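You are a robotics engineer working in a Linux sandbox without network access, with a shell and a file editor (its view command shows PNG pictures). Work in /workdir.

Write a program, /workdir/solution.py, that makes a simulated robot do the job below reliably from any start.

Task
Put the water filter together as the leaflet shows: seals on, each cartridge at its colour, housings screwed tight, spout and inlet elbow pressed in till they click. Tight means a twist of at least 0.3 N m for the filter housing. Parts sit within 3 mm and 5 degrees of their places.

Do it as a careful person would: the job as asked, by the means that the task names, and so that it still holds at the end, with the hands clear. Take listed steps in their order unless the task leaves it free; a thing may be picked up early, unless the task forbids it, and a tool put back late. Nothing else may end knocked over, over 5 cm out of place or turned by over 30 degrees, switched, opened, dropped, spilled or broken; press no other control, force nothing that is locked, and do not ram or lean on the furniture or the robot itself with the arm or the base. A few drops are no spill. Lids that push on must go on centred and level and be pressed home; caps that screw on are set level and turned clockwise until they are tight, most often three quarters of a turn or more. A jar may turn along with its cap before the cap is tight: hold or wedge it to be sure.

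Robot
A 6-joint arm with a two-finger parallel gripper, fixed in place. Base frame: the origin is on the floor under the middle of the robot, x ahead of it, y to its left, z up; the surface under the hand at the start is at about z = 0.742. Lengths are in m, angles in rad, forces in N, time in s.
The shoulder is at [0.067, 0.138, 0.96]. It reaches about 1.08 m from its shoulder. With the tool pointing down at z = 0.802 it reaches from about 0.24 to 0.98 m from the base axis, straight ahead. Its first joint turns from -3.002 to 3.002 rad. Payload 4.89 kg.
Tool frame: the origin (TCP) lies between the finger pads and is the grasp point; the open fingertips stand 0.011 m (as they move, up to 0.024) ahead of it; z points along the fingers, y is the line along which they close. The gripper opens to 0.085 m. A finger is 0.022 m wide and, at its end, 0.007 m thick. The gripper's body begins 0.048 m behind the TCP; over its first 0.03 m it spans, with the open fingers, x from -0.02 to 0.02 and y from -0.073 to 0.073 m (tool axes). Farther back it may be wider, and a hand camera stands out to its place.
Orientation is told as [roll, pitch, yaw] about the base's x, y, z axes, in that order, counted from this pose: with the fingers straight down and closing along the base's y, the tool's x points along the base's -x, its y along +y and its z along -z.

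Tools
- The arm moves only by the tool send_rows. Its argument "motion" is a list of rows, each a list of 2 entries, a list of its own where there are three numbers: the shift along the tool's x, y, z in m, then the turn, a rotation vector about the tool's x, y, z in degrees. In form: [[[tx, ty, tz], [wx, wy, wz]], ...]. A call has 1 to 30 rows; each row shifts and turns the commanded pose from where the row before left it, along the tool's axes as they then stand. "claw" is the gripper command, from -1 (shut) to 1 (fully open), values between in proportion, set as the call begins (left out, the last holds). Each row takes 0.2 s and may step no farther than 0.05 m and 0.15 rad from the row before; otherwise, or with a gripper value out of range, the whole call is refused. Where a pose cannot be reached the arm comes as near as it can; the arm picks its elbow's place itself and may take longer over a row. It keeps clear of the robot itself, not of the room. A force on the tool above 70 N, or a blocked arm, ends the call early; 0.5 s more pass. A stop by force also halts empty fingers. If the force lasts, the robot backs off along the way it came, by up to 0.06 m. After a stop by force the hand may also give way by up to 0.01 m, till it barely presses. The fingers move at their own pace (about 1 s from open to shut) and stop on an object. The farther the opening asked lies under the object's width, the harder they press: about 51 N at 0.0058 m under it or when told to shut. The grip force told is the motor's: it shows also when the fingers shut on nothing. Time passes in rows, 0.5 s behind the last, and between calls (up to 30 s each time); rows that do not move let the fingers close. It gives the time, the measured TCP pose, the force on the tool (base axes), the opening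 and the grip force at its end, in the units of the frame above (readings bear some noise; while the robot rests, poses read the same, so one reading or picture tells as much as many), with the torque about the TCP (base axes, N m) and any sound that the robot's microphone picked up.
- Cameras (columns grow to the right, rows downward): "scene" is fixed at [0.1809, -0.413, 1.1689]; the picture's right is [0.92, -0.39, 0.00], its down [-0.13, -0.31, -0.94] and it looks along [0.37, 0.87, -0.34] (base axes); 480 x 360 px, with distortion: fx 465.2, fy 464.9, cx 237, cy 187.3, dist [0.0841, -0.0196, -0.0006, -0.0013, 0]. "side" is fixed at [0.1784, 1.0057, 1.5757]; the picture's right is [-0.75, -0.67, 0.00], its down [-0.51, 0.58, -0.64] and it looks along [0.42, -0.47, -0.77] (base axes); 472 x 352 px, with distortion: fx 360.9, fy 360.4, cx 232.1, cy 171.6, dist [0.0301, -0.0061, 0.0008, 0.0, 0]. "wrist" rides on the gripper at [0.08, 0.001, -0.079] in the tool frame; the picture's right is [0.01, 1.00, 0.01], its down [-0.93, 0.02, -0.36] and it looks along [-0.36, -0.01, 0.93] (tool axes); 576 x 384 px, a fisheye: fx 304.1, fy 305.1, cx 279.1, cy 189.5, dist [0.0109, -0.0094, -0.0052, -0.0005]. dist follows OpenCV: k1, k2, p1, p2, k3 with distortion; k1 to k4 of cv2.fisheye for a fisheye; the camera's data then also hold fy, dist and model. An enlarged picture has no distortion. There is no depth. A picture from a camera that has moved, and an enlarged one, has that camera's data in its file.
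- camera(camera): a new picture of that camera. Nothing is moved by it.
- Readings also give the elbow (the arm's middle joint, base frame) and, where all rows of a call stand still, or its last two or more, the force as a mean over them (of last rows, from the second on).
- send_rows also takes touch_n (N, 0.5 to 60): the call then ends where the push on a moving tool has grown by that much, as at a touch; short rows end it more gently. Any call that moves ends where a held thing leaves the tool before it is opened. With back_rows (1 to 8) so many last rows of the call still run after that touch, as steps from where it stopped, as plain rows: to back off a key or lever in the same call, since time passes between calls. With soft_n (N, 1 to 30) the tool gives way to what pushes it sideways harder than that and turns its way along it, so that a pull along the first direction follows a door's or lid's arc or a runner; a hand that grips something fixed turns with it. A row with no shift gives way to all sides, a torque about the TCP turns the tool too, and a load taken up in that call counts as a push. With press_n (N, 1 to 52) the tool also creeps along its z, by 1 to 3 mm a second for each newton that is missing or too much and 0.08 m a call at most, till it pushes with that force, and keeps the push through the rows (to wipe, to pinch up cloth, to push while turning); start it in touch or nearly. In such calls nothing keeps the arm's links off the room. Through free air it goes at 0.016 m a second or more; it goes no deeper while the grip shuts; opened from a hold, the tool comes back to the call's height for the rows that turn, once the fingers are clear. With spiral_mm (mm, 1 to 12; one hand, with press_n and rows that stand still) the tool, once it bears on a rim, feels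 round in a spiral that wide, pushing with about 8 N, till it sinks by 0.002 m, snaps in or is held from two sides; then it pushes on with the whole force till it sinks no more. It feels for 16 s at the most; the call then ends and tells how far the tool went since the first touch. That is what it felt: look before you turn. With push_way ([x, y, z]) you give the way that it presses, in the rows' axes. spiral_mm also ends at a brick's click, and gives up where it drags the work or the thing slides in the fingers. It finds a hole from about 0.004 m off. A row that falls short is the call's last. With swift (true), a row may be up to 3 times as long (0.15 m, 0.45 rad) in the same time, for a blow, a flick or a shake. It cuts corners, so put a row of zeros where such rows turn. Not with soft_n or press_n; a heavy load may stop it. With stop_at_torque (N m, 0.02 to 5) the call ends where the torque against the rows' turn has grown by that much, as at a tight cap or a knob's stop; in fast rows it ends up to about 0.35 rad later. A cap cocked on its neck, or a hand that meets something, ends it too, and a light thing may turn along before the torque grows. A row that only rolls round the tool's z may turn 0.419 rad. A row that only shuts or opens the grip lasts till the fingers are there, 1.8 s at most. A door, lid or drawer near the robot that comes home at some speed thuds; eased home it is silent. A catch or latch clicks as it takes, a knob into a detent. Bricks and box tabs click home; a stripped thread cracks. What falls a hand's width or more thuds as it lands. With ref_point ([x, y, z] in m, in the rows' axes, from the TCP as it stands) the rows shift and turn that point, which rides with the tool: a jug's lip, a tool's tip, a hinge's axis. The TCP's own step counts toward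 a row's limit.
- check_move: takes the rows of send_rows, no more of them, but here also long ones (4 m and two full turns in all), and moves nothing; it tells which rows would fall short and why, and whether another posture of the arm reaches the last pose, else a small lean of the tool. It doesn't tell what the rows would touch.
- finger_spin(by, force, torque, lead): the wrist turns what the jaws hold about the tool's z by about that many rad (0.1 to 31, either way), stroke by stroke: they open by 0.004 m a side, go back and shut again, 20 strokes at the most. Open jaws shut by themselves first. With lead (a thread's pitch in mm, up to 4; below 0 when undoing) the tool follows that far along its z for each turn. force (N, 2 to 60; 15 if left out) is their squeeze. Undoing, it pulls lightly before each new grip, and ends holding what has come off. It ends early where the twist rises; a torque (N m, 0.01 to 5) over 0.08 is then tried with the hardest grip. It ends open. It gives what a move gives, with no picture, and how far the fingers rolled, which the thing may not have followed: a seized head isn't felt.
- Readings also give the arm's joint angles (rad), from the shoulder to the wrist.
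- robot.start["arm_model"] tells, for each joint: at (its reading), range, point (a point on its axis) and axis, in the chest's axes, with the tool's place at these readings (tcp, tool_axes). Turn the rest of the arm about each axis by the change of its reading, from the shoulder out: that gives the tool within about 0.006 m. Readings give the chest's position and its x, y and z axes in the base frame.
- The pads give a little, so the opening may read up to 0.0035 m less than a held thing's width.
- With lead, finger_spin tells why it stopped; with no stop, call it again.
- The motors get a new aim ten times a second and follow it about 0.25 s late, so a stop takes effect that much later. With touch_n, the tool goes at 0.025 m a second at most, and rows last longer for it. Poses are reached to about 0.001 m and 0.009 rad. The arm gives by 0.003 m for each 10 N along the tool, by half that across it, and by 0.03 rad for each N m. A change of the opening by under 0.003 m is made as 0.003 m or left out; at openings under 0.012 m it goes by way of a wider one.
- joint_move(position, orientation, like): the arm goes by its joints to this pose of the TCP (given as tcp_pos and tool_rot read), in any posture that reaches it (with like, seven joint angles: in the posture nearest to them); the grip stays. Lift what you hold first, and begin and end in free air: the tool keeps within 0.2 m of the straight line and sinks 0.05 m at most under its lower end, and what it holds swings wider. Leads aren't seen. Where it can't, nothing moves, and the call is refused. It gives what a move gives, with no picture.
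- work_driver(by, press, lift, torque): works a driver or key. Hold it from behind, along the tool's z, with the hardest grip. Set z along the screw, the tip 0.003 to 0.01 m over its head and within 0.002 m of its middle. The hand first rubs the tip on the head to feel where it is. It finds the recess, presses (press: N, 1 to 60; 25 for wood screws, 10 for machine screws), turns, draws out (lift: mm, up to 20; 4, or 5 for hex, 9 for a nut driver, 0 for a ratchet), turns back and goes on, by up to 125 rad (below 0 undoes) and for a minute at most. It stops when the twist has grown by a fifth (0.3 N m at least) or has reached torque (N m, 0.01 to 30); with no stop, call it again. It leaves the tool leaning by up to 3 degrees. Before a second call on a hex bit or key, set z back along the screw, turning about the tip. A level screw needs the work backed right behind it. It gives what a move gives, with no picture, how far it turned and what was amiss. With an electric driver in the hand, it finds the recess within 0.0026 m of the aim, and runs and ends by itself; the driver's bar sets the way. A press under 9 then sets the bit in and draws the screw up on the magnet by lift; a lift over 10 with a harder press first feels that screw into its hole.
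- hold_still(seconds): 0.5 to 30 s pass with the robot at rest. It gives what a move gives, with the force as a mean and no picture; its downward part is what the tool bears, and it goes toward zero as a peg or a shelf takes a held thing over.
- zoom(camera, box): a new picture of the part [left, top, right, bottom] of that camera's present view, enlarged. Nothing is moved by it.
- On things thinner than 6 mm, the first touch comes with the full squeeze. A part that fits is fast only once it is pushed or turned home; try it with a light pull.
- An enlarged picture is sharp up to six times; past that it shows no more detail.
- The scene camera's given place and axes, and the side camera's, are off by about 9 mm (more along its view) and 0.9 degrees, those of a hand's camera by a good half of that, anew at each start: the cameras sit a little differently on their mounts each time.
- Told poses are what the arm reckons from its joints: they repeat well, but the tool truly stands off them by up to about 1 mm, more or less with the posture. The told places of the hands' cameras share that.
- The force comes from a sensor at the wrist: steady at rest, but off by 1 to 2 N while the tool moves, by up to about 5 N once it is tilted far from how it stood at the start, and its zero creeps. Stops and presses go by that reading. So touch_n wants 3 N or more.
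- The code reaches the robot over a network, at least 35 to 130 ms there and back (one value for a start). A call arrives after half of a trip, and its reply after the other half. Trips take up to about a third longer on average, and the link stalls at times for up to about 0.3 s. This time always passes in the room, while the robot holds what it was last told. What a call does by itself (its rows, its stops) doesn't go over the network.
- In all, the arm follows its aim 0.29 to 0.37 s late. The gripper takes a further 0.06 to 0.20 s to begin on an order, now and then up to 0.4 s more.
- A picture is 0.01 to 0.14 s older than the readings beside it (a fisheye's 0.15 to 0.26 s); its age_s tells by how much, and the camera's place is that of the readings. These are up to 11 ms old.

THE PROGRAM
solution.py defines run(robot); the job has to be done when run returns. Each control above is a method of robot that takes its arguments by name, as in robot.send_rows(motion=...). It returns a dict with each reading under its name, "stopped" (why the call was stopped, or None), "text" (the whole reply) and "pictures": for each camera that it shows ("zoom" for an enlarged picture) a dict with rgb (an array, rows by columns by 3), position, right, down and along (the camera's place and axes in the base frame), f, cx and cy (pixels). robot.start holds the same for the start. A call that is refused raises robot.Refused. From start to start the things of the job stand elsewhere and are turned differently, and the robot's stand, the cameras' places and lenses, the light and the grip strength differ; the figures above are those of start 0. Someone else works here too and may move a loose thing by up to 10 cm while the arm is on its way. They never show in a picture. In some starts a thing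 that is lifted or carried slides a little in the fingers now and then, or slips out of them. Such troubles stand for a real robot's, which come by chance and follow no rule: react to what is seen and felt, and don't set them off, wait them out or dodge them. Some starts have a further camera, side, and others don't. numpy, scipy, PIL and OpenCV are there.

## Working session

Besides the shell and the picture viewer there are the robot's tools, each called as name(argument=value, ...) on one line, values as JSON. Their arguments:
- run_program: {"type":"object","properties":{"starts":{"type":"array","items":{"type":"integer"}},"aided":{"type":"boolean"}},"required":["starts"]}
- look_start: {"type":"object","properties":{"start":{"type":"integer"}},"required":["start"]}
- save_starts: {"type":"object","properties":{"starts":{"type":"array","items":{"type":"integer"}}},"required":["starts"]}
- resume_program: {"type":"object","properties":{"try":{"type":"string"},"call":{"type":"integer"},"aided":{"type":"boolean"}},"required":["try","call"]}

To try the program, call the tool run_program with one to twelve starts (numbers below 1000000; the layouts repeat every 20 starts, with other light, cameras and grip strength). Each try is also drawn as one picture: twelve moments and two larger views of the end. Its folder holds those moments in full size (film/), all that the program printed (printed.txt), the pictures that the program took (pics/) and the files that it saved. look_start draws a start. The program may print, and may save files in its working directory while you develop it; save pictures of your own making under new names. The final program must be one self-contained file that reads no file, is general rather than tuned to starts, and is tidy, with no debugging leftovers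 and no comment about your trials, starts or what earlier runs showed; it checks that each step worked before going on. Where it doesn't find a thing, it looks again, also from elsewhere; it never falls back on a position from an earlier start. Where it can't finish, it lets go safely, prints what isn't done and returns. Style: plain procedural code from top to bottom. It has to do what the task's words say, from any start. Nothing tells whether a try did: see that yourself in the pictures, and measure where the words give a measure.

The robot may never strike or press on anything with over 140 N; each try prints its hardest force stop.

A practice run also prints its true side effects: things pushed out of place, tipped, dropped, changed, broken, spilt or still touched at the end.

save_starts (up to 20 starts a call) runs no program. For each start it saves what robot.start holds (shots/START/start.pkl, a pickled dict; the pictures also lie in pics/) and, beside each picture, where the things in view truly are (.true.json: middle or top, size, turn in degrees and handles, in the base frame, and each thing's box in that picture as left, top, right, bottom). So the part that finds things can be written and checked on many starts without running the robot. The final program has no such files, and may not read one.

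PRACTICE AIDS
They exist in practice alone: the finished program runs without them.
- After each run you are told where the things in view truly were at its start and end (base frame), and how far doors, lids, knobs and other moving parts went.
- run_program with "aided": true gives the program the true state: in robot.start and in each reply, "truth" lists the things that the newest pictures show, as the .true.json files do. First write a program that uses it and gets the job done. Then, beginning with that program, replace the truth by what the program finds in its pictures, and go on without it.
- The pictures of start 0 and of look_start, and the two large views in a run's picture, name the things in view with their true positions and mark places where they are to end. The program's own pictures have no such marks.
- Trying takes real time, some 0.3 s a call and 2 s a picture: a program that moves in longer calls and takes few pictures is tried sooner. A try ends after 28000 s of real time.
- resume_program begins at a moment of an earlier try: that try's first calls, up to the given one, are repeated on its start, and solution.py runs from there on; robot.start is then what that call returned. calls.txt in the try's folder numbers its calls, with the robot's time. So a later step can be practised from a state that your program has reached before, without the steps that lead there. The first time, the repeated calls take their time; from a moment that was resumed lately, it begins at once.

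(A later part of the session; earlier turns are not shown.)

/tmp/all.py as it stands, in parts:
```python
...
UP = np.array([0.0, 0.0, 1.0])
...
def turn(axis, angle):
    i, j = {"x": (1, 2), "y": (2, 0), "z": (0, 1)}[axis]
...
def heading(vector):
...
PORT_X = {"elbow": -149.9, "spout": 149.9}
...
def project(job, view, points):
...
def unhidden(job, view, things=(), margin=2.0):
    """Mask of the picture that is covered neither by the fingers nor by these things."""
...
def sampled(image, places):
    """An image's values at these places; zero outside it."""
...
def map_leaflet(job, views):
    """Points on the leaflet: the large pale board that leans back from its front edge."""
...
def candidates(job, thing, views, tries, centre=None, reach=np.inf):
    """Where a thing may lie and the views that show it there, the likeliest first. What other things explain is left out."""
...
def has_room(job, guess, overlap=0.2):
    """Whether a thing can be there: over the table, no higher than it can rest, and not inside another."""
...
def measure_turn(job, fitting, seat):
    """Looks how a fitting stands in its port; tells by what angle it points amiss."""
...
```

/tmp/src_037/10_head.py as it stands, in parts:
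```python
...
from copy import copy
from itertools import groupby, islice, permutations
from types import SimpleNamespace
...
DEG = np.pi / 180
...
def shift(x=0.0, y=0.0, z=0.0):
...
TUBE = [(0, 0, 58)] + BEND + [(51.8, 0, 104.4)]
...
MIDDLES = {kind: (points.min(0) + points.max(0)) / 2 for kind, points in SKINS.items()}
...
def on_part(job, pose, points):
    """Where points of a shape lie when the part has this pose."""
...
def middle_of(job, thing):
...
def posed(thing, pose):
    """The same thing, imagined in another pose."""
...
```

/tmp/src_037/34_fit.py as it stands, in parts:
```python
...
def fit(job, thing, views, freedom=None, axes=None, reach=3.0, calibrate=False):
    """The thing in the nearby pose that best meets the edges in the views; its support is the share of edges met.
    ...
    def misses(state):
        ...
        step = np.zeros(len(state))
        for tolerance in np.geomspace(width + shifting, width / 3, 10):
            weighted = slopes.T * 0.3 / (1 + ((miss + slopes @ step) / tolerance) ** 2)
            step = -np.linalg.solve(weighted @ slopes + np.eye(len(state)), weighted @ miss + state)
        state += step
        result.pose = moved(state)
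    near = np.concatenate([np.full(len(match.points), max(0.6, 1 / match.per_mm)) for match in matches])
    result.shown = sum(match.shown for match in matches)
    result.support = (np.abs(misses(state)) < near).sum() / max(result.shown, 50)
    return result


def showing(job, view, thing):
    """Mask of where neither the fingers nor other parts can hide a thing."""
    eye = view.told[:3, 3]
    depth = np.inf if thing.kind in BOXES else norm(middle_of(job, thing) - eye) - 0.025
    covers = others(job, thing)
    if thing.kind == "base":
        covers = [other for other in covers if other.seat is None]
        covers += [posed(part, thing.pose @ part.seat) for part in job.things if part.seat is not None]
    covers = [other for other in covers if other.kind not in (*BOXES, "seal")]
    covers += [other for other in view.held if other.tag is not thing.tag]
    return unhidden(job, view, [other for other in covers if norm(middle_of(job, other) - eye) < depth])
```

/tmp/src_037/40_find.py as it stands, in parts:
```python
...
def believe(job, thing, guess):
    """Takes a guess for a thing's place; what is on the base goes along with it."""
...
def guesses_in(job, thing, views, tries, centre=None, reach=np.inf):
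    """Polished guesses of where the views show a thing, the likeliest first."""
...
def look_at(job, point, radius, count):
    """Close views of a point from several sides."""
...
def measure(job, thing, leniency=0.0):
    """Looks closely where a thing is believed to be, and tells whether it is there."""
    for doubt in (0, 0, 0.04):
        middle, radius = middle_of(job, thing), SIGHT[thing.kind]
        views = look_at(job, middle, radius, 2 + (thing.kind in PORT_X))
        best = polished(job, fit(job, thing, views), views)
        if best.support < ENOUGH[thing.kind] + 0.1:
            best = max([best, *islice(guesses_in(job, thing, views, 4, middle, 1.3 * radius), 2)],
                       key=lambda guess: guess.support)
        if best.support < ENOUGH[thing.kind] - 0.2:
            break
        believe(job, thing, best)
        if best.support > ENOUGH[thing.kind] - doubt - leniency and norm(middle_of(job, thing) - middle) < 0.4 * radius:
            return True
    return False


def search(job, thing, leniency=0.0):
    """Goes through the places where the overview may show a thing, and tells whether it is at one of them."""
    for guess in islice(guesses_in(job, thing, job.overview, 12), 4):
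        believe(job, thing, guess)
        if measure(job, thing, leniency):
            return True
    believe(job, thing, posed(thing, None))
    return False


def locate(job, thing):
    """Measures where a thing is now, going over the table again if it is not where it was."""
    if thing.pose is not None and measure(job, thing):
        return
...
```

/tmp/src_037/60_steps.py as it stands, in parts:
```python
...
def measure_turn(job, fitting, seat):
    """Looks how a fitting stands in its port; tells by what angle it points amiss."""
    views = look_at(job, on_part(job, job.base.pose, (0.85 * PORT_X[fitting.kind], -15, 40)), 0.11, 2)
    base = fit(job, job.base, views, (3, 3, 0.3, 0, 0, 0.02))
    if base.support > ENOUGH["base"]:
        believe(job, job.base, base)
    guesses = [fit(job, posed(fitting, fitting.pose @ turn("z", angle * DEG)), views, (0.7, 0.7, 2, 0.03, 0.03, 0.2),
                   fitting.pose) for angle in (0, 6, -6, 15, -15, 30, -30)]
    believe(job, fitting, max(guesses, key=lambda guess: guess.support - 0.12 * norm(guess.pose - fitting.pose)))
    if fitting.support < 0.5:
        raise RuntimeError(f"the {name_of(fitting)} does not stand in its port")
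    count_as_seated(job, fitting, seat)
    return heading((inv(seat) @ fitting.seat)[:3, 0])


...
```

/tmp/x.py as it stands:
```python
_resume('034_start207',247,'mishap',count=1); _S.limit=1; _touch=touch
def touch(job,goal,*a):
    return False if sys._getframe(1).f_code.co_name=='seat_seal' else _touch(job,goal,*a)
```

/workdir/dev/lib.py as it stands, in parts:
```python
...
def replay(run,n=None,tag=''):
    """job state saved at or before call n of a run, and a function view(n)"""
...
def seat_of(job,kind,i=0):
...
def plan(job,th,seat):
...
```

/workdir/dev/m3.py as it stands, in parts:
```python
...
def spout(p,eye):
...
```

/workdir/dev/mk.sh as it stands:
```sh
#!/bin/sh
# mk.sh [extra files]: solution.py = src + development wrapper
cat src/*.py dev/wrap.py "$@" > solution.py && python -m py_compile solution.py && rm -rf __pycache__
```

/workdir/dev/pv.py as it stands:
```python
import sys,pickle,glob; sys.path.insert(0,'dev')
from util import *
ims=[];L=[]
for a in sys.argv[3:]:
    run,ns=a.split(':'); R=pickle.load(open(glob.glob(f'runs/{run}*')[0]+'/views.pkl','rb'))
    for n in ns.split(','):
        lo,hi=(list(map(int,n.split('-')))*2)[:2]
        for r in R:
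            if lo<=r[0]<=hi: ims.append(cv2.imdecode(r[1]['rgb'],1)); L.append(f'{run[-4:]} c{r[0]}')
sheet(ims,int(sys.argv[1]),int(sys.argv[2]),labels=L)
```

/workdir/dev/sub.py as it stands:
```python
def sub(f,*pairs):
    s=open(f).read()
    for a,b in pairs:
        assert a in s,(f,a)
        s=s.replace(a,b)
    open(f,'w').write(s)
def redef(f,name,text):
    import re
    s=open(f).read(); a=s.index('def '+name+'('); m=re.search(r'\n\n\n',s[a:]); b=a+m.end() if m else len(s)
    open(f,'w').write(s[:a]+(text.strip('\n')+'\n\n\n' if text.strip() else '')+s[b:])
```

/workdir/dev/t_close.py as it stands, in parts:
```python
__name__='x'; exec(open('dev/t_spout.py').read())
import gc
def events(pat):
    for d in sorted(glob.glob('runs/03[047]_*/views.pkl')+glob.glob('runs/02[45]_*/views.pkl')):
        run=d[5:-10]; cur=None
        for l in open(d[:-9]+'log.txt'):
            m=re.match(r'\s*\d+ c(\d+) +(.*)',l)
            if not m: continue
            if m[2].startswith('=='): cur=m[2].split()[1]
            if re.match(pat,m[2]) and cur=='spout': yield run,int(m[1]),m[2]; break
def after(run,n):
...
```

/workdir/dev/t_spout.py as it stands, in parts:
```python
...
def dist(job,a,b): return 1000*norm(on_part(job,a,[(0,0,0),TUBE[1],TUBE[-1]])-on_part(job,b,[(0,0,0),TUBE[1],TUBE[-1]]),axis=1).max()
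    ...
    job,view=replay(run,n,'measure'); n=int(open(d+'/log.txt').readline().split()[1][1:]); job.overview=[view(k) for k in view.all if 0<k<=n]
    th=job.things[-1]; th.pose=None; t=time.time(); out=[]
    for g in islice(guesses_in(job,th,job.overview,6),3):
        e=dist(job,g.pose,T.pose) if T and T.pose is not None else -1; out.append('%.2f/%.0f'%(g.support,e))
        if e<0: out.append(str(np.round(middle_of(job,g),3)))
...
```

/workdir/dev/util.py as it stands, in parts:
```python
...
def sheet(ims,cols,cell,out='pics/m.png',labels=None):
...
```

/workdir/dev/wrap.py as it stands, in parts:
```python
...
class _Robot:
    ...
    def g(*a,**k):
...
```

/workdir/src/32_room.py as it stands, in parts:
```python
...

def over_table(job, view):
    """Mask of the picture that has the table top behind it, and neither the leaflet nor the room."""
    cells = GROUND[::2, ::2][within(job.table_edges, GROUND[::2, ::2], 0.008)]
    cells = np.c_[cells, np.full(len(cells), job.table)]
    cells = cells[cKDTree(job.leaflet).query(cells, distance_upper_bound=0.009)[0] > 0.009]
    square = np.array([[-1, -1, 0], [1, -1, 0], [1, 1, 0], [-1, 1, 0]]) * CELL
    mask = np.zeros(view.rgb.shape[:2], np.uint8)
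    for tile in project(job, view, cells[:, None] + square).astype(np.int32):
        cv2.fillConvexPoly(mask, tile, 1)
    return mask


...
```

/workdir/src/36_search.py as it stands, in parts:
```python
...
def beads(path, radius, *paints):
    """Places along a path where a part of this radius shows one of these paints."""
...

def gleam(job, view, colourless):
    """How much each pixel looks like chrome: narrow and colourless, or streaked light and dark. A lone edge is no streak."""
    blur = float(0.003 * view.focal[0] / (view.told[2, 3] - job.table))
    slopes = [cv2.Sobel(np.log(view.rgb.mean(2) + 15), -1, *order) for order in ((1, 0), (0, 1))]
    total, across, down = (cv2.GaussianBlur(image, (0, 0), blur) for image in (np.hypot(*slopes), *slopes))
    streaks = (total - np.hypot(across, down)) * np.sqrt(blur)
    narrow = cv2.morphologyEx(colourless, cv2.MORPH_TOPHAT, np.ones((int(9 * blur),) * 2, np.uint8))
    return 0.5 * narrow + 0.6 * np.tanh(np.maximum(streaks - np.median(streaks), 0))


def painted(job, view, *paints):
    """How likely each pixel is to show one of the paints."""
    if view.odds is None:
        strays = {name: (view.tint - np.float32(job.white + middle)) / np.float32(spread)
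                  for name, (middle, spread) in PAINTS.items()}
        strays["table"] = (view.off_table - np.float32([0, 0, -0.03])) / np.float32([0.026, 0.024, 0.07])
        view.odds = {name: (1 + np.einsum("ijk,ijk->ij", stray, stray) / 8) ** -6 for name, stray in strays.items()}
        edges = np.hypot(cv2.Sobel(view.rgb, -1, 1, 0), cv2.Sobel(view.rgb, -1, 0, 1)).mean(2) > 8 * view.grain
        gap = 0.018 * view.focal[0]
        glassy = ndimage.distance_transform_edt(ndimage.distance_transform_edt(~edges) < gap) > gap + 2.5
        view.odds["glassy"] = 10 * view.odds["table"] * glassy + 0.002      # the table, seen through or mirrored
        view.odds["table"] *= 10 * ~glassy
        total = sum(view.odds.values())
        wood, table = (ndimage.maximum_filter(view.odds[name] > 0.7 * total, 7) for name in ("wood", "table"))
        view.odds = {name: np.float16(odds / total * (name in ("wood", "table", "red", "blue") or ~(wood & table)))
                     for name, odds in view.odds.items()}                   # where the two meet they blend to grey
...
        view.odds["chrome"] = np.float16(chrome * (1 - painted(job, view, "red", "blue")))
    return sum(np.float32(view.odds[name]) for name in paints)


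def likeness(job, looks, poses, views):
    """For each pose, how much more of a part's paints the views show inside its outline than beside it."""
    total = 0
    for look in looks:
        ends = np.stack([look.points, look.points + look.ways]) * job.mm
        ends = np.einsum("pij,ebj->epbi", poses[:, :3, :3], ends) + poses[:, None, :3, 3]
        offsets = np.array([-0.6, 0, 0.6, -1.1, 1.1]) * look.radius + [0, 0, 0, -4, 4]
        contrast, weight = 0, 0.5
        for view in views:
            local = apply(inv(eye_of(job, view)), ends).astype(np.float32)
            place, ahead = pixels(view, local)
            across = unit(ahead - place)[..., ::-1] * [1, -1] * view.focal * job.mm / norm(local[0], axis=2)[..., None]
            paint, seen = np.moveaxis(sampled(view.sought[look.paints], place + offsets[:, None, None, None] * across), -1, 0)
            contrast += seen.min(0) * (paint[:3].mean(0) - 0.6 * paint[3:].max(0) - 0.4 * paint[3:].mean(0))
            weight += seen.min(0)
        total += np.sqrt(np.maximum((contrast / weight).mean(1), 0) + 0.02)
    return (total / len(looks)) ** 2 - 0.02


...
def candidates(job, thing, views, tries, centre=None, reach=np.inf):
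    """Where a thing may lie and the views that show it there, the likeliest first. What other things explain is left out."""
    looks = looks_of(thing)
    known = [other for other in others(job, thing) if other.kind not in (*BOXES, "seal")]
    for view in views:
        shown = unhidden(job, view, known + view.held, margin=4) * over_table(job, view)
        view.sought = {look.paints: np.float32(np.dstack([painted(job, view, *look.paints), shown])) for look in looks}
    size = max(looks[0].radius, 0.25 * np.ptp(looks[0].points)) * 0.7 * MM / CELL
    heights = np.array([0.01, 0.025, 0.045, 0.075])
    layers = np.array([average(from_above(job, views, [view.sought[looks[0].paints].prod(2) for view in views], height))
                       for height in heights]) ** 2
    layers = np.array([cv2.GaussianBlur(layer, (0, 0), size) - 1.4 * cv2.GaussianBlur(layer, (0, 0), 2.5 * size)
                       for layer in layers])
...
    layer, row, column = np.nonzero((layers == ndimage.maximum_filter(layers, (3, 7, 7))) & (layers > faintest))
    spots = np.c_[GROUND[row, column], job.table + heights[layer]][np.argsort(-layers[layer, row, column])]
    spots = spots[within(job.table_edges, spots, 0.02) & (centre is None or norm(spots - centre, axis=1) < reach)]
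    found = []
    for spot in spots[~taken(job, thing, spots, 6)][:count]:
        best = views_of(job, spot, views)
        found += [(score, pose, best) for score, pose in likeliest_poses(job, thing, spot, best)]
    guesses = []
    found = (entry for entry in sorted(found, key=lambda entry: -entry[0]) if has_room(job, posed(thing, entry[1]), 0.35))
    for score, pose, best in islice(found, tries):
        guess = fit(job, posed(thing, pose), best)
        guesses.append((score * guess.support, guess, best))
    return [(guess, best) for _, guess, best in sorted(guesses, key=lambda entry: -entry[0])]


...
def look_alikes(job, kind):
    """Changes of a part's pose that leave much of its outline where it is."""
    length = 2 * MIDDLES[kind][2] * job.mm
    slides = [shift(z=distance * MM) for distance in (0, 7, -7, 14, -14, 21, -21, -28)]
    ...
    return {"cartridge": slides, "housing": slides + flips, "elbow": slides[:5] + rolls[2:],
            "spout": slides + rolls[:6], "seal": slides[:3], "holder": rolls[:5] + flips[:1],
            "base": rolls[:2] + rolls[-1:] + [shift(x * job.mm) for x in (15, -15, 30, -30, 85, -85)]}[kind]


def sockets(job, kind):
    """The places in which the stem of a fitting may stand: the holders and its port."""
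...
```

```bash
cd /workdir && cat > /tmp/e.py <<'E'
exec(open('dev/sub.py').read())
sub('src/34_fit.py',('''    result.support = (np.abs(misses(state)) < near).sum() / max(result.shown, 50)
    return result
''','''    result.support = (np.abs(misses(state)) < near).sum() / max(result.shown, 50)
    if thing.kind == "spout":
        result.support *= min(bend_in_sight(job, result, views, masks) / 0.85, 1)
    return result


def bend_in_sight(job, spout, views, masks):
    """How much of a spout's bend lies where the views show chrome; what is steep mirrors the table, and does not count."""
    bend = beads(TUBE[1:], 4.4)
    points = on_part(job, spout.pose, bend.points[abs(bend.ways @ spout.pose[2, :3]) < 0.75])
    places = [project(job, view, points) for view in views]
    chrome = [sampled(painted(job, view, "chrome"), place)[sampled(mask, place) > 0.99]
              for view, mask, place in zip(views, masks, places)]
    return np.mean(np.concatenate(chrome + [[1]]) > 0.2)
'''))
sub('src/36_search.py',('"spout": slides + rolls[:6]','"spout": slides + rolls'))
f='src/40_find.py'
redef(f,'search','''def search(job, thing, leniency=0.0):
    """Goes through the places where the overview may show a thing, and tells whether it is at one of them.

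    A fitting is also looked for round the sockets, out of which it may have toppled.
    """
    fallen = [posed(thing, shift(*foot) @ shift(*(-job.mm * MIDDLES[thing.kind]))) for foot in sockets(job, thing.kind)]
    for guess in chain(islice(guesses_in(job, thing, job.overview, 12), 4), fallen):
        believe(job, thing, guess)
        if measure(job, thing, leniency):
            return True
    believe(job, thing, posed(thing, None))
    return False
''')
sub('src/10_head.py',('import groupby,','import chain, groupby,'))
E
python /tmp/e.py; cat > /tmp/t.py <<'E'
exec(open('dev/t_close.py').read())
k=int(sys.argv[1])
def ov(job,view,run):
    n=int(open(f'runs/{run}/log.txt').readline().split()[1][1:]); map_leaflet(job,[view(k) for k in view.all if 0<k<=n])
if k==0:
  for run,n,l in events('measure spout True'):
    gc.collect(); job,view=replay(run,*after(run,n)); V=[view(q) for q in [q for q in view.all if q<=n][-3:]]; th=job.things[-1]; job.load=None
    if int(run[-3:])%20 in(18,19): ov(job,view,run)
    t=time.time(); T=copy(th); G=list(islice(guesses_in(job,th,V,4,middle_of(job,th)+[.03,.03,0],.143),2))
    print(run[-3:],'%.2f'%T.support,*['%.2f/%.0f'%(g.support,dist(job,g.pose,T.pose)) for g in G],'%.0fs |'%(time.time()-t),flush=True)
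else:
  job,view=replay('037_start217',804,'mishap'); th=job.things[-1]; th.seat=None
  for ns in ([800,804],[q for q in view.all if q<=826][-3:],[q for q in view.all if 826<q<=856]):
    V=[view(q) for q in ns]; print([(round(g.support,2),np.round(middle_of(job,g),3)) for g in islice(guesses_in(job,th,V,*((4,middle_of(job,th),.143) if len(ns)<4 else (12,))),2)],flush=True)
  for run,n,l in events('turn'):
    gc.collect(); job,view=replay(run,n-1,'turn'); V=[view(q) for q in [q for q in view.all if q<=n][-2:]]; th=job.things[-1]; look_at=lambda *a:V
    try: r='%.1f'%(measure_turn(job,th,seat_of(job,'spout'))/DEG)
    except RuntimeError: r='ERR'
    print(run[-3:],l[5:],'>',r,'%.2f |'%th.support,flush=True)
E
timeout 570 python /tmp/t.py 0 > /tmp/a.txt 2>&1 & timeout 570 python /tmp/t.py 1 > /tmp/b.txt 2>&1; wait; paste - - - - < /tmp/a.txt; echo; head -3 /tmp/b.txt; tail -n +4 /tmp/b.txt | paste - - - -
```

```text
128 0.83 0.83/0 0.83/0 9s |	130 0.85 0.85/2 0.85/2 12s |	131 0.86 0.87/0 0.86/0 11s |	133 0.83 0.83/0 0.83/0 11s |
134 0.75 0.74/0 0.75/0 14s |	126 0.69 0.68/1 0.68/1 10s |	130 0.81 0.81/0 0.81/0 11s |	135 0.74 0.74/0 0.74/0 12s |
137 0.81 0.81/0 0.80/0 12s |	138 0.80 0.41/165 0.48/136 14s |	139 0.67 0.66/1 0.66/0 14s |	140 0.76 0.76/0 0.76/0 10s |
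144 0.76 0.73/3 0.76/0 16s |	149 0.74 0.75/3 0.73/3 8s |	201 0.77 0.69/30 0.25/145 14s |	202 0.80 0.80/0 0.80/0 11s |
203 0.79 0.79/0 0.79/0 16s |	204 0.76 0.76/0 0.76/0 19s |	205 0.71 0.67/0 0.68/0 11s |	206 0.78 0.78/0 0.78/0 11s |
207 0.84 0.84/0 0.84/0 13s |	208 0.76 0.76/0 0.75/0 8s |	210 0.77 0.77/0 0.77/1 16s |	211 0.74 0.73/0 0.73/0 11s |
212 0.74 0.76/0 0.76/0 14s |	213 0.79 0.78/3 0.79/0 13s |	214 0.77 0.77/0 0.77/0 12s |	215 0.73 0.73/0 0.73/0 14s |
216 0.81 0.83/0 0.82/0 12s |	217 0.66 0.84/54 0.84/54 13s |	219 0.68 0.65/2 0.69/3 11s |	

[(np.float64(0.27), array([0.702, 0.136, 0.768])), (np.float64(0.45), array([0.723, 0.021, 0.759]))]
[(np.float64(0.23), array([0.692, 0.072, 0.763])), (np.float64(0.4), array([0.688, 0.046, 0.768]))]
[(np.float64(0.42), array([0.35 , 0.195, 0.827])), (np.float64(0.44), array([ 0.678, -0.069,  0.77 ]))]
128 -1.6 0.90 > -1.6 0.89 |	133 0.4 0.68 > 0.3 0.69 |	134 9.0 0.80 > 8.9 0.81 |	130 -0.6 0.80 > -0.5 0.83 |
135 -18.1 0.81 > -18.0 0.81 |	137 -1.0 0.86 > -1.0 0.86 |	138 54.7 0.81 > 52.4 0.81 |	139 52.3 0.84 > 56.6 0.85 |
140 -3.7 0.93 > -3.6 0.92 |	144 5.1 0.91 > 5.1 0.91 |	149 33.1 0.94 > 33.2 0.92 |	202 7.2 0.76 > 2.1 0.76 |
203 -7.1 0.86 > -7.1 0.85 |	204 0.3 0.93 > 0.3 0.92 |	205 86.9 0.90 > 86.8 0.89 |	206 -43.2 0.87 > -43.2 0.87 |
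207 -3.2 0.79 > -3.9 0.80 |	208 0.2 0.82 > 0.7 0.84 |	210 0.9 0.77 > 0.9 0.78 |	211 86.1 0.85 > 85.8 0.85 |
212 6.3 0.81 > -4.9 0.77 |	213 16.1 0.71 > 15.9 0.67 |	214 -3.9 0.87 > -3.9 0.87 |	215 -9.4 0.92 > -9.2 0.94 |
216 -0.2 0.77 > -0.2 0.77 |	219 55.7 0.90 > 57.6 0.88 |		
```

```bash
cd /workdir && cat > /tmp/t.py <<'E'
exec(open('dev/t_close.py').read())
lp=likeliest_poses
def likeliest_poses(job,thing,spot,views):
    r=list(lp(job,thing,spot,views))
    if norm(spot-M)<.07: print(np.round(1000*(spot-M)),[('%.2f'%s,'%.0f'%(1000*norm(middle_of(job,posed(thing,p))-M)),bool(has_room(job,posed(thing,p),.35))) for s,p in r])
    return r
ims=[]
job,view=replay('037_start217',804,'mishap'); th=job.things[-1]; th.seat=None; M=np.array([.598,.091,.784])
V=[view(q) for q in [q for q in view.all if q<=826][-3:]]; C=candidates(job,th,V,4,middle_of(job,th),.143)
def show(V):
  for v in V:
    s=v.sought[('chrome',)]; ims.append(np.uint8(np.dstack([s[...,0],s.prod(2),s.prod(2)]).clip(0,1)*255))
show(V); print(job.mm,job.table)
run,n,l=[e for e in events('measure spout True') if e[0].endswith('138')][0]
job,view=replay(run,*after(run,n)); V=[view(q) for q in [q for q in view.all if q<=n][-3:]]; th=job.things[-1]; M=middle_of(job,th)
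map_leaflet(job,[view(k) for k in view.all if 0<k<=34]); C=candidates(job,th,V,4,M,.143); show(V); print(has_room(job,th))
sheet(ims,3,400)
E
python /tmp/t.py
```

```text
[-38. -39.   3.] [('0.17', '13', True), ('0.15', '22', True)]
[30. 53.  3.] [('0.25', '92', True), ('0.16', '18', False)]
[-18.  13.   3.] [('0.22', '3', True), ('0.17', '44', True)]
[54. -7. 33.] [('0.27', '100', True), ('0.24', '105', True)]
0.0009619834884166055 0.7416166796743069
[-2. 36.  2.] [('0.41', '72', True), ('0.37', '73', True)]
[-10. -52.   2.] [('0.29', '85', True), ('0.28', '73', True)]
[-50. -44.   2.] [('0.30', '84', True), ('0.30', '84', True)]
[-30.   4.   2.] [('0.32', '77', True), ('0.31', '78', True)]
True
```

View /workdir/pics/m.png

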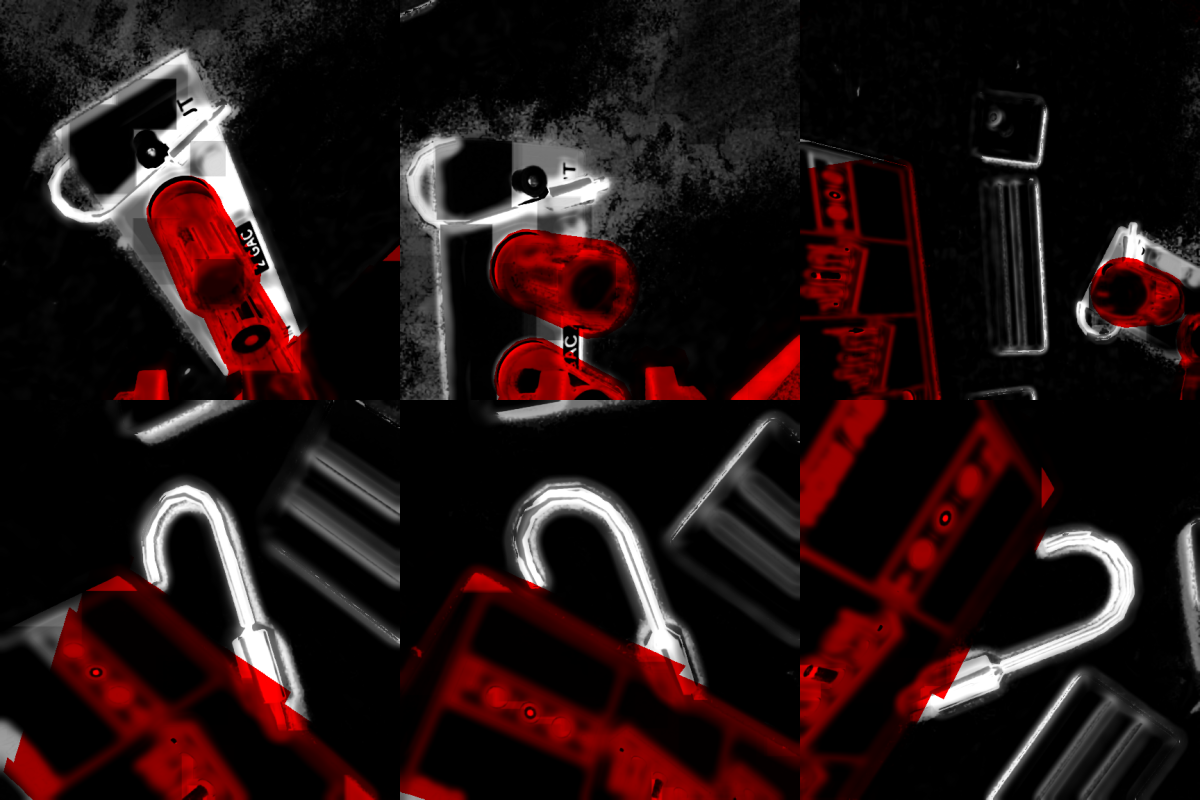

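```bash
cd /workdir && cat > /tmp/e.py <<'E'
exec(open('dev/sub.py').read())
f='src/36_search.py'
sub(f,('def gleam(job, view, colourless):','def gleam(job, view):'),
('''    narrow = cv2.morphologyEx(colourless, cv2.MORPH_TOPHAT, np.ones((int(9 * blur),) * 2, np.uint8))
    return 0.5 * narrow + 0.6 * np.tanh(np.maximum(streaks - np.median(streaks), 0))
''','''    streaked = np.tanh(np.maximum(streaks - np.median(streaks), 0)) * (1 - painted(job, view, "red", "blue"))
    broad = cv2.GaussianBlur(painted(job, view, "table", "glassy", "wood"), (0, 0), 5 * blur) < 0.28
    narrow = painted(job, view, "grey", "white", "black") * ~ndimage.maximum_filter(broad, int(10 * blur))
    return 0.5 * narrow + 0.6 * streaked
'''),
('''        chrome = gleam(job, view, painted(job, view, "grey", "white", "black"))
        view.odds["chrome"] = np.float16(chrome * (1 - painted(job, view, "red", "blue")))
''','''        view.odds["chrome"] = np.float16(gleam(job, view))
'''),
('''    for view in views:
        shown = unhidden(job, view, known + view.held, margin=4) * over_table(job, view)
''','''    hem, faintest, count = (0.055, 0.002, 30) if thing.kind == "spout" else (0, 0.01, tries)
    for view in views:
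        shown = unhidden(job, view, known + view.held, margin=4) * over_table(job, view, hem)
'''),
('''    faintest, count = (0.002, 30) if thing.kind == "spout" else (0.01, tries)
''',''),
('islice(found, tries)','islice(found, max(tries, count // 2))'))
sub('src/32_room.py',('def over_table(job, view):','def over_table(job, view, hem):'),
('and neither the leaflet nor the room."""','and neither the room nor the leaflet above the height hem."""'),
('query(cells, distance','query(cells + hem * UP, distance'))
sub('src/40_find.py',('''job.overview,
                                                  12 if alike[0].kind == "spout" else 4 + 2 * len(alike))):''','''job.overview,
                                                  4 + 2 * len(alike))):'''))
sub('dev/t_spout.py',('    th=job.things[-1]; th.pose=None;','    map_leaflet(job,job.overview); th=job.things[-1]; th.pose=None;'))
E
python /tmp/e.py; cat > /tmp/t.py <<'E'
exec(open('dev/t_close.py').read())
job,view=replay('037_start217',804,'mishap'); th=job.things[-1]; th.seat=None
for ns in ([800,804],[q for q in view.all if q<=826][-3:],[q for q in view.all if 826<q<=856]):
    V=[view(q) for q in ns]; G=list(islice(guesses_in(job,th,V,*((4,middle_of(job,th),.143) if len(ns)<4 else (12,))),2)); print([(round(g.support,2),np.round(middle_of(job,g),3)) for g in G],flush=True)
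    if G and G[0].support>.55: print(plan(job,G[0],seat_of(job,'spout')),flush=True)
for run,n,l in events('measure spout True'):
    gc.collect(); job,view=replay(run,*after(run,n)); V=[view(q) for q in [q for q in view.all if q<=n][-3:]]; th=job.things[-1]; job.load=None
    if int(run[-3:])%20 in(18,19): map_leaflet(job,[view(k) for k in view.all if 0<k<=34])
    t=time.time(); T=copy(th); G=list(islice(guesses_in(job,th,V,4,middle_of(job,th)+[.03,.03,0],.143),1))
    print(run[-3:],'%.2f'%T.support,*['%.2f/%.0f'%(g.support,dist(job,g.pose,T.pose)) for g in G],'%.0fs |'%(time.time()-t),flush=True)
E
python /tmp/t.py > /tmp/a.txt 2>&1 & python dev/t_spout.py 0 1 > /tmp/b.txt 2>&1; wait; head -6 /tmp/a.txt;  tail -n +7 /tmp/a.txt | paste - - - - -; echo; sed 's/_start/:/; s/tilt //' /tmp/b.txt | cut -c1-80 | paste - - -
```

```text
Still running in the background as job /tmp/bash_jobs.1000/043d94113ba2 (pid 10379).
```

```bash
cat /tmp/bash_jobs.1000/043d94113ba2/std* | sed 's/np.float64//g; s/array//g'
```

```text
[((0.64), ([0.598, 0.091, 0.782])), ((0.75), ([0.597, 0.09 , 0.784]))]
7.3(w8 h97 lean 60>35) aside 6.8(w22 h35 lean 60>65) then 2.9(w22 h41 lean 45>45) 37s
[((0.72), ([0.598, 0.09 , 0.782])), ((0.73), ([0.598, 0.09 , 0.782]))]
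7.1(w8 h97 lean 60>34) aside 6.6(w22 h35 lean 60>64) then 2.9(w22 h41 lean 45>45) 38s
[((0.72), ([0.713, 0.034, 0.772])), ((0.45), ([ 0.681, -0.072,  0.765]))]
10.6(w22 h42 lean 10>79) aside 7.5(w22 h42 lean 10>11) then 2.9(w22 h41 lean 45>45) 35s
128 0.83 0.83/0 7s |	130 0.85 0.85/0 11s |	131 0.86 0.86/0 10s |	133 0.83 0.83/0 10s |	134 0.75 0.74/0 12s |
126 0.69 0.70/1 10s |	130 0.81 0.81/0 10s |	135 0.74 0.74/0 11s |	137 0.81 0.81/0 11s |	138 0.80 0.79/0 9s |
139 0.67 0.66/2 13s |	140 0.76 0.76/0 12s |	144 0.76 0.76/0 13s |	149 0.74 0.73/3 8s |	201 0.77 0.69/30 13s |
202 0.80 0.80/0 12s |	203 0.79 0.80/0 11s |	204 0.76 0.76/0 13s |	205 0.71 0.69/0 10s |	206 0.78 0.78/0 11s |
207 0.84 0.84/0 10s |	208 0.76 0.76/0 7s |	210 0.77 0.76/0 9s |	211 0.74 0.73/0 11s |	212 0.74 0.75/0 13s |
213 0.79 0.80/0 13s |	214 0.77 0.77/0 14s |	215 0.73 0.73/0 15s |	216 0.81 0.82/0 14s |	217 0.66 0.84/54 13s |
219 0.68 0.69/0 16s |				

023:120 98 0.84/3 22s	023:121 1 0.70/5 23s	023:122 87 0.76/2 25s
023:123 86 0.78/3 25s	023:124 100 0.77/2 26s	023:125 97 0.84/4 26s
024:126 83 0.70/12 25s	024:127 100 0.86/2 26s	024:128 94 0.76/3 27s
024:129 91 0.75/3 26s	024:130 93 0.94/3 20s	024:131 85 0.78/8 24s
024:132 93 0.83/1 27s	024:133 93 0.84/2 24s	024:134 91 0.80/3 26s
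024:135 100 0.78/4 27s	025:126 83 0.70/6 27s	025:129 90 0.76/3 27s
025:130 93 0.93/2 20s	025:135 99 0.80/6 26s	030:137 85 0.84/2 23s
030:138 93 0.78/1 27s	030:139 25 0.71/600 0.70/600 0.70/600 37s	030:140 98 0.78/1 20s
030:143 83 0.82/3 24s	030:144 102 0.88/2 22s	030:145 97 0.80/3 24s
030:147 100 0.85/2 25s	030:149 90 0.76/2 25s	030:151 86 0.73/4 23s
030:152 93 0.83/1 24s	034:200  0.74/-1 [0.567 0.07  0.76 ] 22s	034:201 22 0.72/52 0.72/52 0.31/446 39s
034:202 86 0.83/3 23s	034:203 83 0.75/2 23s	034:204 100 0.85/2 23s
034:205 98 0.87/3 24s	034:206 83 0.73/5 24s	034:207 99 0.86/3 24s
034:208 94 0.72/3 23s	034:209 91 0.83/1 23s	037:210 93 0.87/5 20s
037:211 86 0.69/3 21s	037:212 94 0.80/3 23s	037:213 93 0.88/2 21s
037:214 90 0.81/3 24s	037:215 100 0.82/4 24s	037:216 90 0.83/2 25s
037:217 84 0.83/82 0.84/81 0.84/81 33s	037:218  0.83/-1 [ 0.905 -0.296  0.758] 24s	037:219 81 0.77/2 24s
```

```bash
cd /workdir && cat > /tmp/e.py <<'E'
exec(open('dev/sub.py').read())
sub('src/34_fit.py',('np.mean(np.concatenate(chrome + [[1]]) > 0.2)','np.minimum(np.concatenate(chrome + [[1]]) / 0.55, 1).mean()'))
f='src/40_find.py'
sub(f,('''        views = look_at(job, middle, radius, 2 + (thing.kind in PORT_X))
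''','''        try:
            views = look_at(job, middle, radius, 2 + (thing.kind in PORT_X))
        except RuntimeError:                # the place is out of the camera's reach
            break
'''))
E
python /tmp/e.py; cat > /tmp/t.py <<'E'
exec(open('dev/t_close.py').read())
if sys.argv[1]=='0':
  job,view=replay('037_start217',804,'mishap'); th=job.things[-1]; th.seat=None
  for ns in ([800,804],[q for q in view.all if q<=826][-3:],[q for q in view.all if 826<q<=856],[q for q in view.all if q<=1291][-3:]):
    V=[view(q) for q in ns]; G=list(islice(guesses_in(job,th,V,*((4,middle_of(job,th) if ns[0]<900 else np.array([.713,.034,.772]),.143) if len(ns)<4 else (12,))),4)); print([(round(g.support,2),np.round(middle_of(job,g),3)) for g in G],flush=True)
else:
  for run,n,l in events('turn'):
    gc.collect(); job,view=replay(run,n-1,'turn'); V=[view(q) for q in [q for q in view.all if q<=n][-2:]]; th=job.things[-1]; look_at=lambda *a:V
    try: r='%.1f'%(measure_turn(job,th,seat_of(job,'spout'))/DEG)
    except RuntimeError: r='ERR'
    print(run[-3:],l[5:],'>',r,'%.2f |'%th.support,flush=True)
E
python /tmp/t.py 0 > /tmp/a.txt 2>&1 & python /tmp/t.py 1 > /tmp/b.txt 2>&1; python dev/t_spout.py 0 1 034_start206 037_start219 023_start121 034_start201 024_start126 037_start211; wait; sed 's/np.float64//g; s/array//g' /tmp/a.txt; paste - - - - < /tmp/b.txt; grep -h -B3 -A4 MISHAP runs/037_start21[26]/log.txt | cut -c1-170;  grep -h -B3 -A4 MISHAP runs/037_start217/log.txt | head -8 | cut -c1-170
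```

```text
034_start206 tilt 83 0.73/5 27s
037_start219 tilt 81 0.77/2 25s
023_start121 tilt 1 0.61/5 25s
034_start201 tilt 22 0.60/52 0.31/446 0.60/52 43s
024_start126 tilt 83 0.70/12 24s
037_start211 tilt 86 0.66/3 22s
[((0.64), ([0.598, 0.091, 0.782])), ((0.75), ([0.597, 0.09 , 0.784])), ((0.45), ([0.726, 0.075, 0.762])), ((0.24), ([0.701, 0.162, 0.767]))]
[((0.74), ([0.598, 0.09 , 0.781])), ((0.72), ([0.598, 0.09 , 0.782])), ((0.75), ([0.598, 0.09 , 0.781])), ((0.34), ([0.686, 0.043, 0.768]))]
[((0.61), ([0.713, 0.033, 0.772])), ((0.34), ([ 0.672, -0.064,  0.78 ])), ((0.34), ([ 0.671, -0.064,  0.781])), ((0.34), ([ 0.671, -0.064,  0.781]))]
[((0.48), ([0.844, 0.025, 0.771])), ((0.53), ([0.843, 0.014, 0.771])), ((0.17), ([0.698, 0.032, 0.779])), ((0.14), ([0.7  , 0.028, 0.779]))]
128 -1.6 0.90 > -1.6 0.89 |	133 0.4 0.68 > 0.3 0.55 |	134 9.0 0.80 > 8.9 0.81 |	130 -0.6 0.80 > -0.5 0.83 |
135 -18.1 0.81 > -18.0 0.81 |	137 -1.0 0.86 > -1.0 0.86 |	138 54.7 0.81 > 52.4 0.81 |	139 52.3 0.84 > 56.6 0.85 |
140 -3.7 0.93 > -3.6 0.92 |	144 5.1 0.91 > 5.1 0.91 |	149 33.1 0.94 > 33.2 0.92 |	202 7.2 0.76 > 2.1 0.76 |
203 -7.1 0.86 > -7.1 0.85 |	204 0.3 0.93 > 0.3 0.92 |	205 86.9 0.90 > 86.8 0.89 |	206 -43.2 0.87 > -43.2 0.87 |
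207 -3.2 0.79 > -3.9 0.80 |	208 0.2 0.82 > 0.7 0.84 |	210 0.9 0.77 > 0.9 0.78 |	211 86.1 0.85 > 85.8 0.85 |
212 6.3 0.81 > -4.9 0.77 |	213 16.1 0.71 > 5.0 0.63 |	214 -3.9 0.87 > -3.9 0.87 |	215 -9.4 0.92 > -9.2 0.91 |
216 -0.2 0.77 > -0.2 0.77 |	219 55.7 0.90 > 57.6 0.88 |		
1207 c698 measure elbow True 0.94 (749.4 468.5 768.6) t113 moved 0.2 
1207 c699 aside elbow
1207 c699 take elbow w 16 cost 1.0 tilt 10 awk 3.3
1256 c710 MISHAP the fingers did not get a proper hold ['bring', 'put_aside', 'take', 'grip'] (761.3 479.6 784.2) t170 0.0 [-0.5, -0.4, 3.5]
1273 c722   base 0.96 moved 0.6 -0.1deg 
1288 c734 measure elbow True 0.88 (754.0 462.2 752.3) t90 moved 18.0 
1288 c735 aside elbow
1288 c735 take elbow w 14 cost 1.2 tilt 0 awk 0.0
--
1258 c781   seated (0.6 -0.4 8.0) t0 [0.7, -1.2, -0.1]
1269 c791   seated (0.1 0.1 0.5) t0 [0.5, -1.0, -0.5]
1269 c791   turn 9.4 0.51
1280 c795 MISHAP the fingers do not go over the elbow ['click_in'] (655.0 -131.0 853.4) t180 0.0279 [0.0, -0.9, -0.4]
1295 c807   base 0.99 moved 0.2 -0.0deg 
1307 c819 measure elbow True 0.95 (651.0 -126.4 780.4) t0 moved 1.1 
1307 c819   seated (0.0 -0.2 1.1) t0 [-0.3, -1.1, -1.5]
1316 c827   seated (-0.1 -0.0 1.2) t0 [-1.3, -0.8, -0.4]
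 314 c210 == seal real 684
 322 c218 measure seal True 0.98 (733.1 -24.6 758.9) t1 moved 1.9 
 322 c219 take seal w 6 cost 0.0 tilt 1 awk 0.9
 338 c229 MISHAP the fingers stopped short of their hold ['bring', 'take'] (726.5 -48.4 788.9) t179 0.0128 [0.0, -0.1, 1.1]
 354 c241   base 0.93 moved 0.2 0.0deg 
 361 c249 measure seal True 0.99 (733.6 -24.5 758.6) t0 moved 0.6 
 361 c250 take seal w 6 cost 0.0 tilt 0 awk 1.0
 382 c261   taken dz 1.1 open 5.3
```

```bash
cd /workdir && for f in runs/03[047]*/log.txt; do sed -n '/== elbow/,/== spout/p' $f | grep " turn " | awk '{printf "%s ", $5}'; done | tr ' ' '\n' | sort -n | head -14 | tr '\n' ' '; echo; sed -n '/== elbow/,$p' runs/037_start216/log.txt | cut -c1-120 | head -22; python dev/pv.py 4 380 037_start216:782-791 037_start210:940-960
```

```text
0.51 0.62 0.65 0.66 0.73 0.74 0.75 0.75 0.76 0.76 0.77 0.77 0.77 0.78 
1204 c746 == elbow real 3358
1216 c758 measure elbow True 0.92 (972.0 104.4 763.5) t90 moved 0.2 
1216 c759 take elbow w 18 cost 1.0 tilt 45 awk 2.3
1238 c771   taken dz -0.7 open 18.5
1245 c775   base moved False 0.67 78 [-0.1 -1.  -0. ]
1245 c775   in hand  lean 45
1258 c781   seated (0.6 -0.4 8.0) t0 [0.7, -1.2, -0.1]
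1269 c791   seated (0.1 0.1 0.5) t0 [0.5, -1.0, -0.5]
1269 c791   turn 9.4 0.51
1280 c795 MISHAP the fingers do not go over the elbow ['click_in'] (655.0 -131.0 853.4) t180 0.0279 [0.0, -0.9, -0.4]
1295 c807   base 0.99 moved 0.2 -0.0deg 
1307 c819 measure elbow True 0.95 (651.0 -126.4 780.4) t0 moved 1.1 
1307 c819   seated (0.0 -0.2 1.1) t0 [-0.3, -1.1, -1.5]
1316 c827   seated (-0.1 -0.0 1.2) t0 [-1.3, -0.8, -0.4]
1316 c827   turn 67.7 0.80
1332 c833   seated (-0.0 0.0 0.0) t0 [0.2, -0.7, 0.8]
1343 c843   seated (-0.0 0.1 0.6) t0 [1.5, -0.5, 1.1]
1343 c843   turn -0.3 0.89
1350 c848    ! ['heard: snap'] 
1357 c850   push 52 proud -0.2
1364 c858   seated (-0.1 0.1 -0.3) t0 [1.7, -0.5, 0.9]
1364 c858   turn -0.3 0.93
```

View /workdir/pics/m.png

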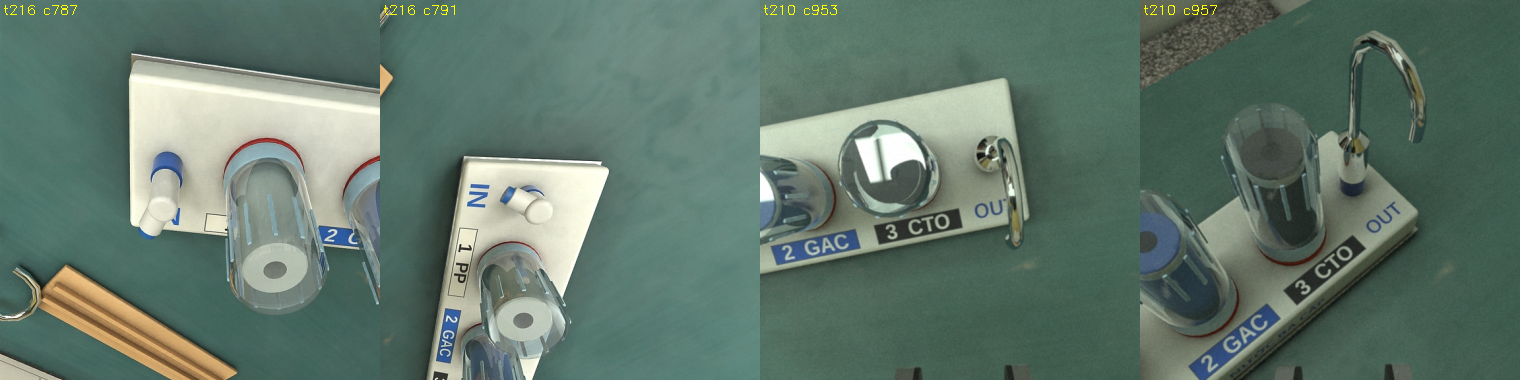

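```bash
cd /workdir && cat > /tmp/e.py <<'E'
exec(open('dev/sub.py').read())
sub('src/34_fit.py',('''    return np.minimum(np.concatenate(chrome + [[1]]) / 0.55, 1).mean()''','''    usual = 0.2 if spout.pose[2, 2] > 0.9 else 0.55         # upright, it mirrors less of the room
    return np.minimum(np.concatenate(chrome + [[1]]) / usual, 1).mean()'''))
E
python /tmp/e.py; cat > /tmp/t.py <<'E'
exec(open('dev/t_close.py').read())
for d in sorted(glob.glob('runs/03[047]_*/views.pkl')):
    run=d[5:-10]; cur=None
    for l in open(d[:-9]+'log.txt'):
        m=re.match(r'\s*\d+ c(\d+) +(.*)',l)
        if not m: continue
        if m[2].startswith('=='): cur=m[2].split()[1]
        if m[2].startswith('turn') and cur=='elbow' and float(m[2].split()[2])<.74:
            n=int(m[1]); job,view=replay(run,n-1,'turn'); V=[view(q) for q in [q for q in view.all if q<=n][-2:]]; th=[t for t in job.things if t.kind=='elbow'][0]
            b=fit(job,job.base,V,(3,3,.3,0,0,.02)); believe(job,job.base,b); S=job.base.pose@seat_of(job,'elbow'); h=lambda g:heading((inv(S)@g.pose)[:3,0])/DEG
            G=[fit(job,posed(th,th.pose@turn('z',a*DEG)),V,(.7,.7,2,.03,.03,.2),th.pose) for a in (0,6,-6,15,-15,30,-30,50,-50,75,-75)]
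            print(run[-3:],m[2],'believed %.0f'%h(th),*['%.0f:%.2f'%(h(g),g.support) for g in G])
E
python /tmp/t.py
```

```text
208 turn 10.8 0.66 believed 10 10:0.65 11:0.65 10:0.65 20:0.53 -4:0.49 43:0.51 -21:0.39 55:0.38 -39:0.42 88:0.38 -66:0.35
210 turn 60.1 0.73 believed 60 60:0.72 60:0.73 60:0.72 77:0.50 46:0.49 87:0.53 30:0.44 114:0.49 5:0.40 131:0.45 -10:0.43
210 turn 2.7 0.65 believed -0 2:0.60 2:0.62 0:0.59 4:0.61 -11:0.51 28:0.48 -31:0.45 43:0.41 -42:0.43 66:0.43 -66:0.43
210 turn -0.9 0.62 believed -0 -1:0.61 -0:0.61 -1:0.62 5:0.57 -12:0.54 35:0.45 -34:0.47 41:0.44 -44:0.45 67:0.42 -66:0.42
216 turn 9.4 0.51 believed 10 10:0.53 19:0.52 9:0.51 31:0.54 -8:0.52 42:0.59 -21:0.49 67:0.87 -42:0.51 84:0.62 -62:0.54
```

```bash
cd /workdir && cat > /tmp/e.py <<'E'
exec(open('dev/sub.py').read())
sub('src/60_steps.py',('''for angle in (0, 6, -6, 15, -15, 30, -30)]
    believe(job, fitting, max(guesses, key=lambda guess: guess.support - 0.12 * norm(guess.pose - fitting.pose)))
''','''for angle in (6, -6, 14, -14, *range(-168, 180, 24))]
    believe(job, fitting, max(guesses, key=lambda guess: guess.support - 0.12 * min(norm(guess.pose - fitting.pose), 1)))
'''))
E
python /tmp/e.py; cat > /tmp/t.py <<'E'
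exec(open('dev/t_close.py').read())
kind=sys.argv[1]; N=0
for d in sorted(glob.glob('runs/03[047]_*/views.pkl')):
    run=d[5:-10]; cur=None; gc.collect()
    for l in open(d[:-9]+'log.txt'):
        m=re.match(r'\s*\d+ c(\d+) +(.*)',l)
        if not m: continue
        if m[2].startswith('=='): cur=m[2].split()[1]
        if m[2].startswith('turn') and cur==kind:
            n=int(m[1]); job,view=replay(run,n-1,'turn'); V=[view(q) for q in [q for q in view.all if q<=n][-2:]]; th=[t for t in job.things if t.kind==kind][0]; look_at=lambda *a:V
            try: r=measure_turn(job,th,seat_of(job,kind))/DEG
            except RuntimeError: r=999
            N+=1
            if abs(r-float(m[2].split()[1]))>2 or th.support<.68: print(kind,run[-3:],n,m[2],'> %.1f %.2f'%(r,th.support),flush=True)
print(N)
E
python /tmp/t.py elbow > /tmp/a.txt 2>&1 & python /tmp/t.py spout; wait; cat /tmp/a.txt; for s in 212 213; do sed -n '/== spout/,$p' runs/037_start$s/log.txt | grep -v seated | cut -c1-100; done; cat dev/x_res.py
```

```text
spout 138 1028 turn 54.7 0.81 > 52.4 0.81
spout 139 1037 turn 52.3 0.84 > 56.6 0.85
spout 202 796 turn 7.2 0.76 > 2.1 0.76
spout 207 909 turn 6.6 0.69 > -1.3 0.68
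spout 207 943 turn 2.8 0.70 > 5.2 0.72
spout 207 1106 turn -29.3 0.83 > -33.5 0.86
spout 213 755 turn 16.1 0.71 > 15.9 0.67
spout 213 773 turn -1.4 0.66 > -1.3 0.66
68
elbow 208 737 turn 10.8 0.66 > 10.0 0.65
elbow 210 850 turn 2.7 0.65 > 2.6 0.63
elbow 210 869 turn -0.9 0.62 > -0.9 0.62
elbow 216 791 turn 9.4 0.51 > 34.1 0.60
77
1464 c828 == spout real 2756
1477 c840 measure spout True 0.74 (728.7 153.4 756.2) t93 moved 0.6 
1477 c841 take spout w 8 cost 0.6 tilt 45 awk 1.2
1499 c851   taken dz -0.1 open 7.1
1508 c856   base moved False 0.95 134 [ 0.9 -0.3 -0. ]
1508 c856   in hand  lean 48
1526 c869   turn 6.3 0.81
1545 c881    ! ['heard: snap'] 
1561 c893   turn 2.1 0.86
1197 c712 == spout real 2753
1210 c724 measure spout True 0.79 (821.5 114.0 759.2) t93 moved 0.4 
1210 c725 take spout w 9 cost 0.6 tilt 35 awk 0.8
1233 c735   taken dz 0.4 open 8.0
1242 c741   base moved False 0.84 91 [-0.9 -1.1 -0. ]
1242 c741   in hand  lean 57
1264 c755   turn 16.1 0.71
1292 c773   turn -1.4 0.66
1306 c782    ! ['heard: snap'] 
1322 c793   turn -0.4 0.68
import glob
def _resume(run_,n,tag,kinds=None,labels=None,count=99):
    global study_base,survey,install
    def study_base(job):
        d=pickle.load(open(glob.glob(f'/workdir/runs/{run_}/state_{n:04d}_{tag}.pkl')[0],'rb'))
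        for k in('reading','tool','joints'): d.pop(k)
        vars(job).update(d); job.done=[t for t in job.things if t.seat is not None]; job.seats={id(t):t.seat for t in job.done}
        for t in job.done: t.seat=None
        l=[l for l in open(f'/workdir/runs/{run_}/log.txt') if ' mm ' in l][0]
        return eval(l[l.index("('"):l.index("')")+2])
    survey=lambda job:None; i0=install; left=[count]
    def install(job,th,seat):
        if id(th) in job.seats: th.seat=job.seats[id(th)]; return
        if left[0]==0: raise _Stop('count')
        left[0]-=1; i0(job,th,seat)
_run1=run
def run(robot):
    robot.start={**pickle.load(open('/workdir/shots/0/start.pkl','rb')),**robot.hold_still(seconds=.5),'pictures':{**pickle.load(open('/workdir/shots/0/start.pkl','rb'))['pictures'],**robot.camera(camera='wrist')['pictures']}}
    _run1(robot)
```

```bash
cd /workdir && sed -i 's/for angle in (6, -6, 14, -14, \*range(-168, 180, 24))\]/for angle in range(-180, 180, 6)]/' src/60_steps.py && sed -i "s#runs/03\[047\]_\*#runs/037_start21[06]#" /tmp/t.py && time python /tmp/t.py elbow; echo "_resume('037_start217',804,'mishap',count=1)" > /tmp/x.py; dev/mk.sh dev/x_res.py /tmp/x.py; python dev/smoke.py names
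```

```text
elbow 210 850 turn 2.7 0.65 > 2.5 0.64
elbow 210 869 turn -0.9 0.62 > -0.9 0.62
elbow 216 791 turn 9.4 0.51 > 67.8 0.87
9
real	0m24.947s
user	0m24.974s
sys	0m0.138s
```

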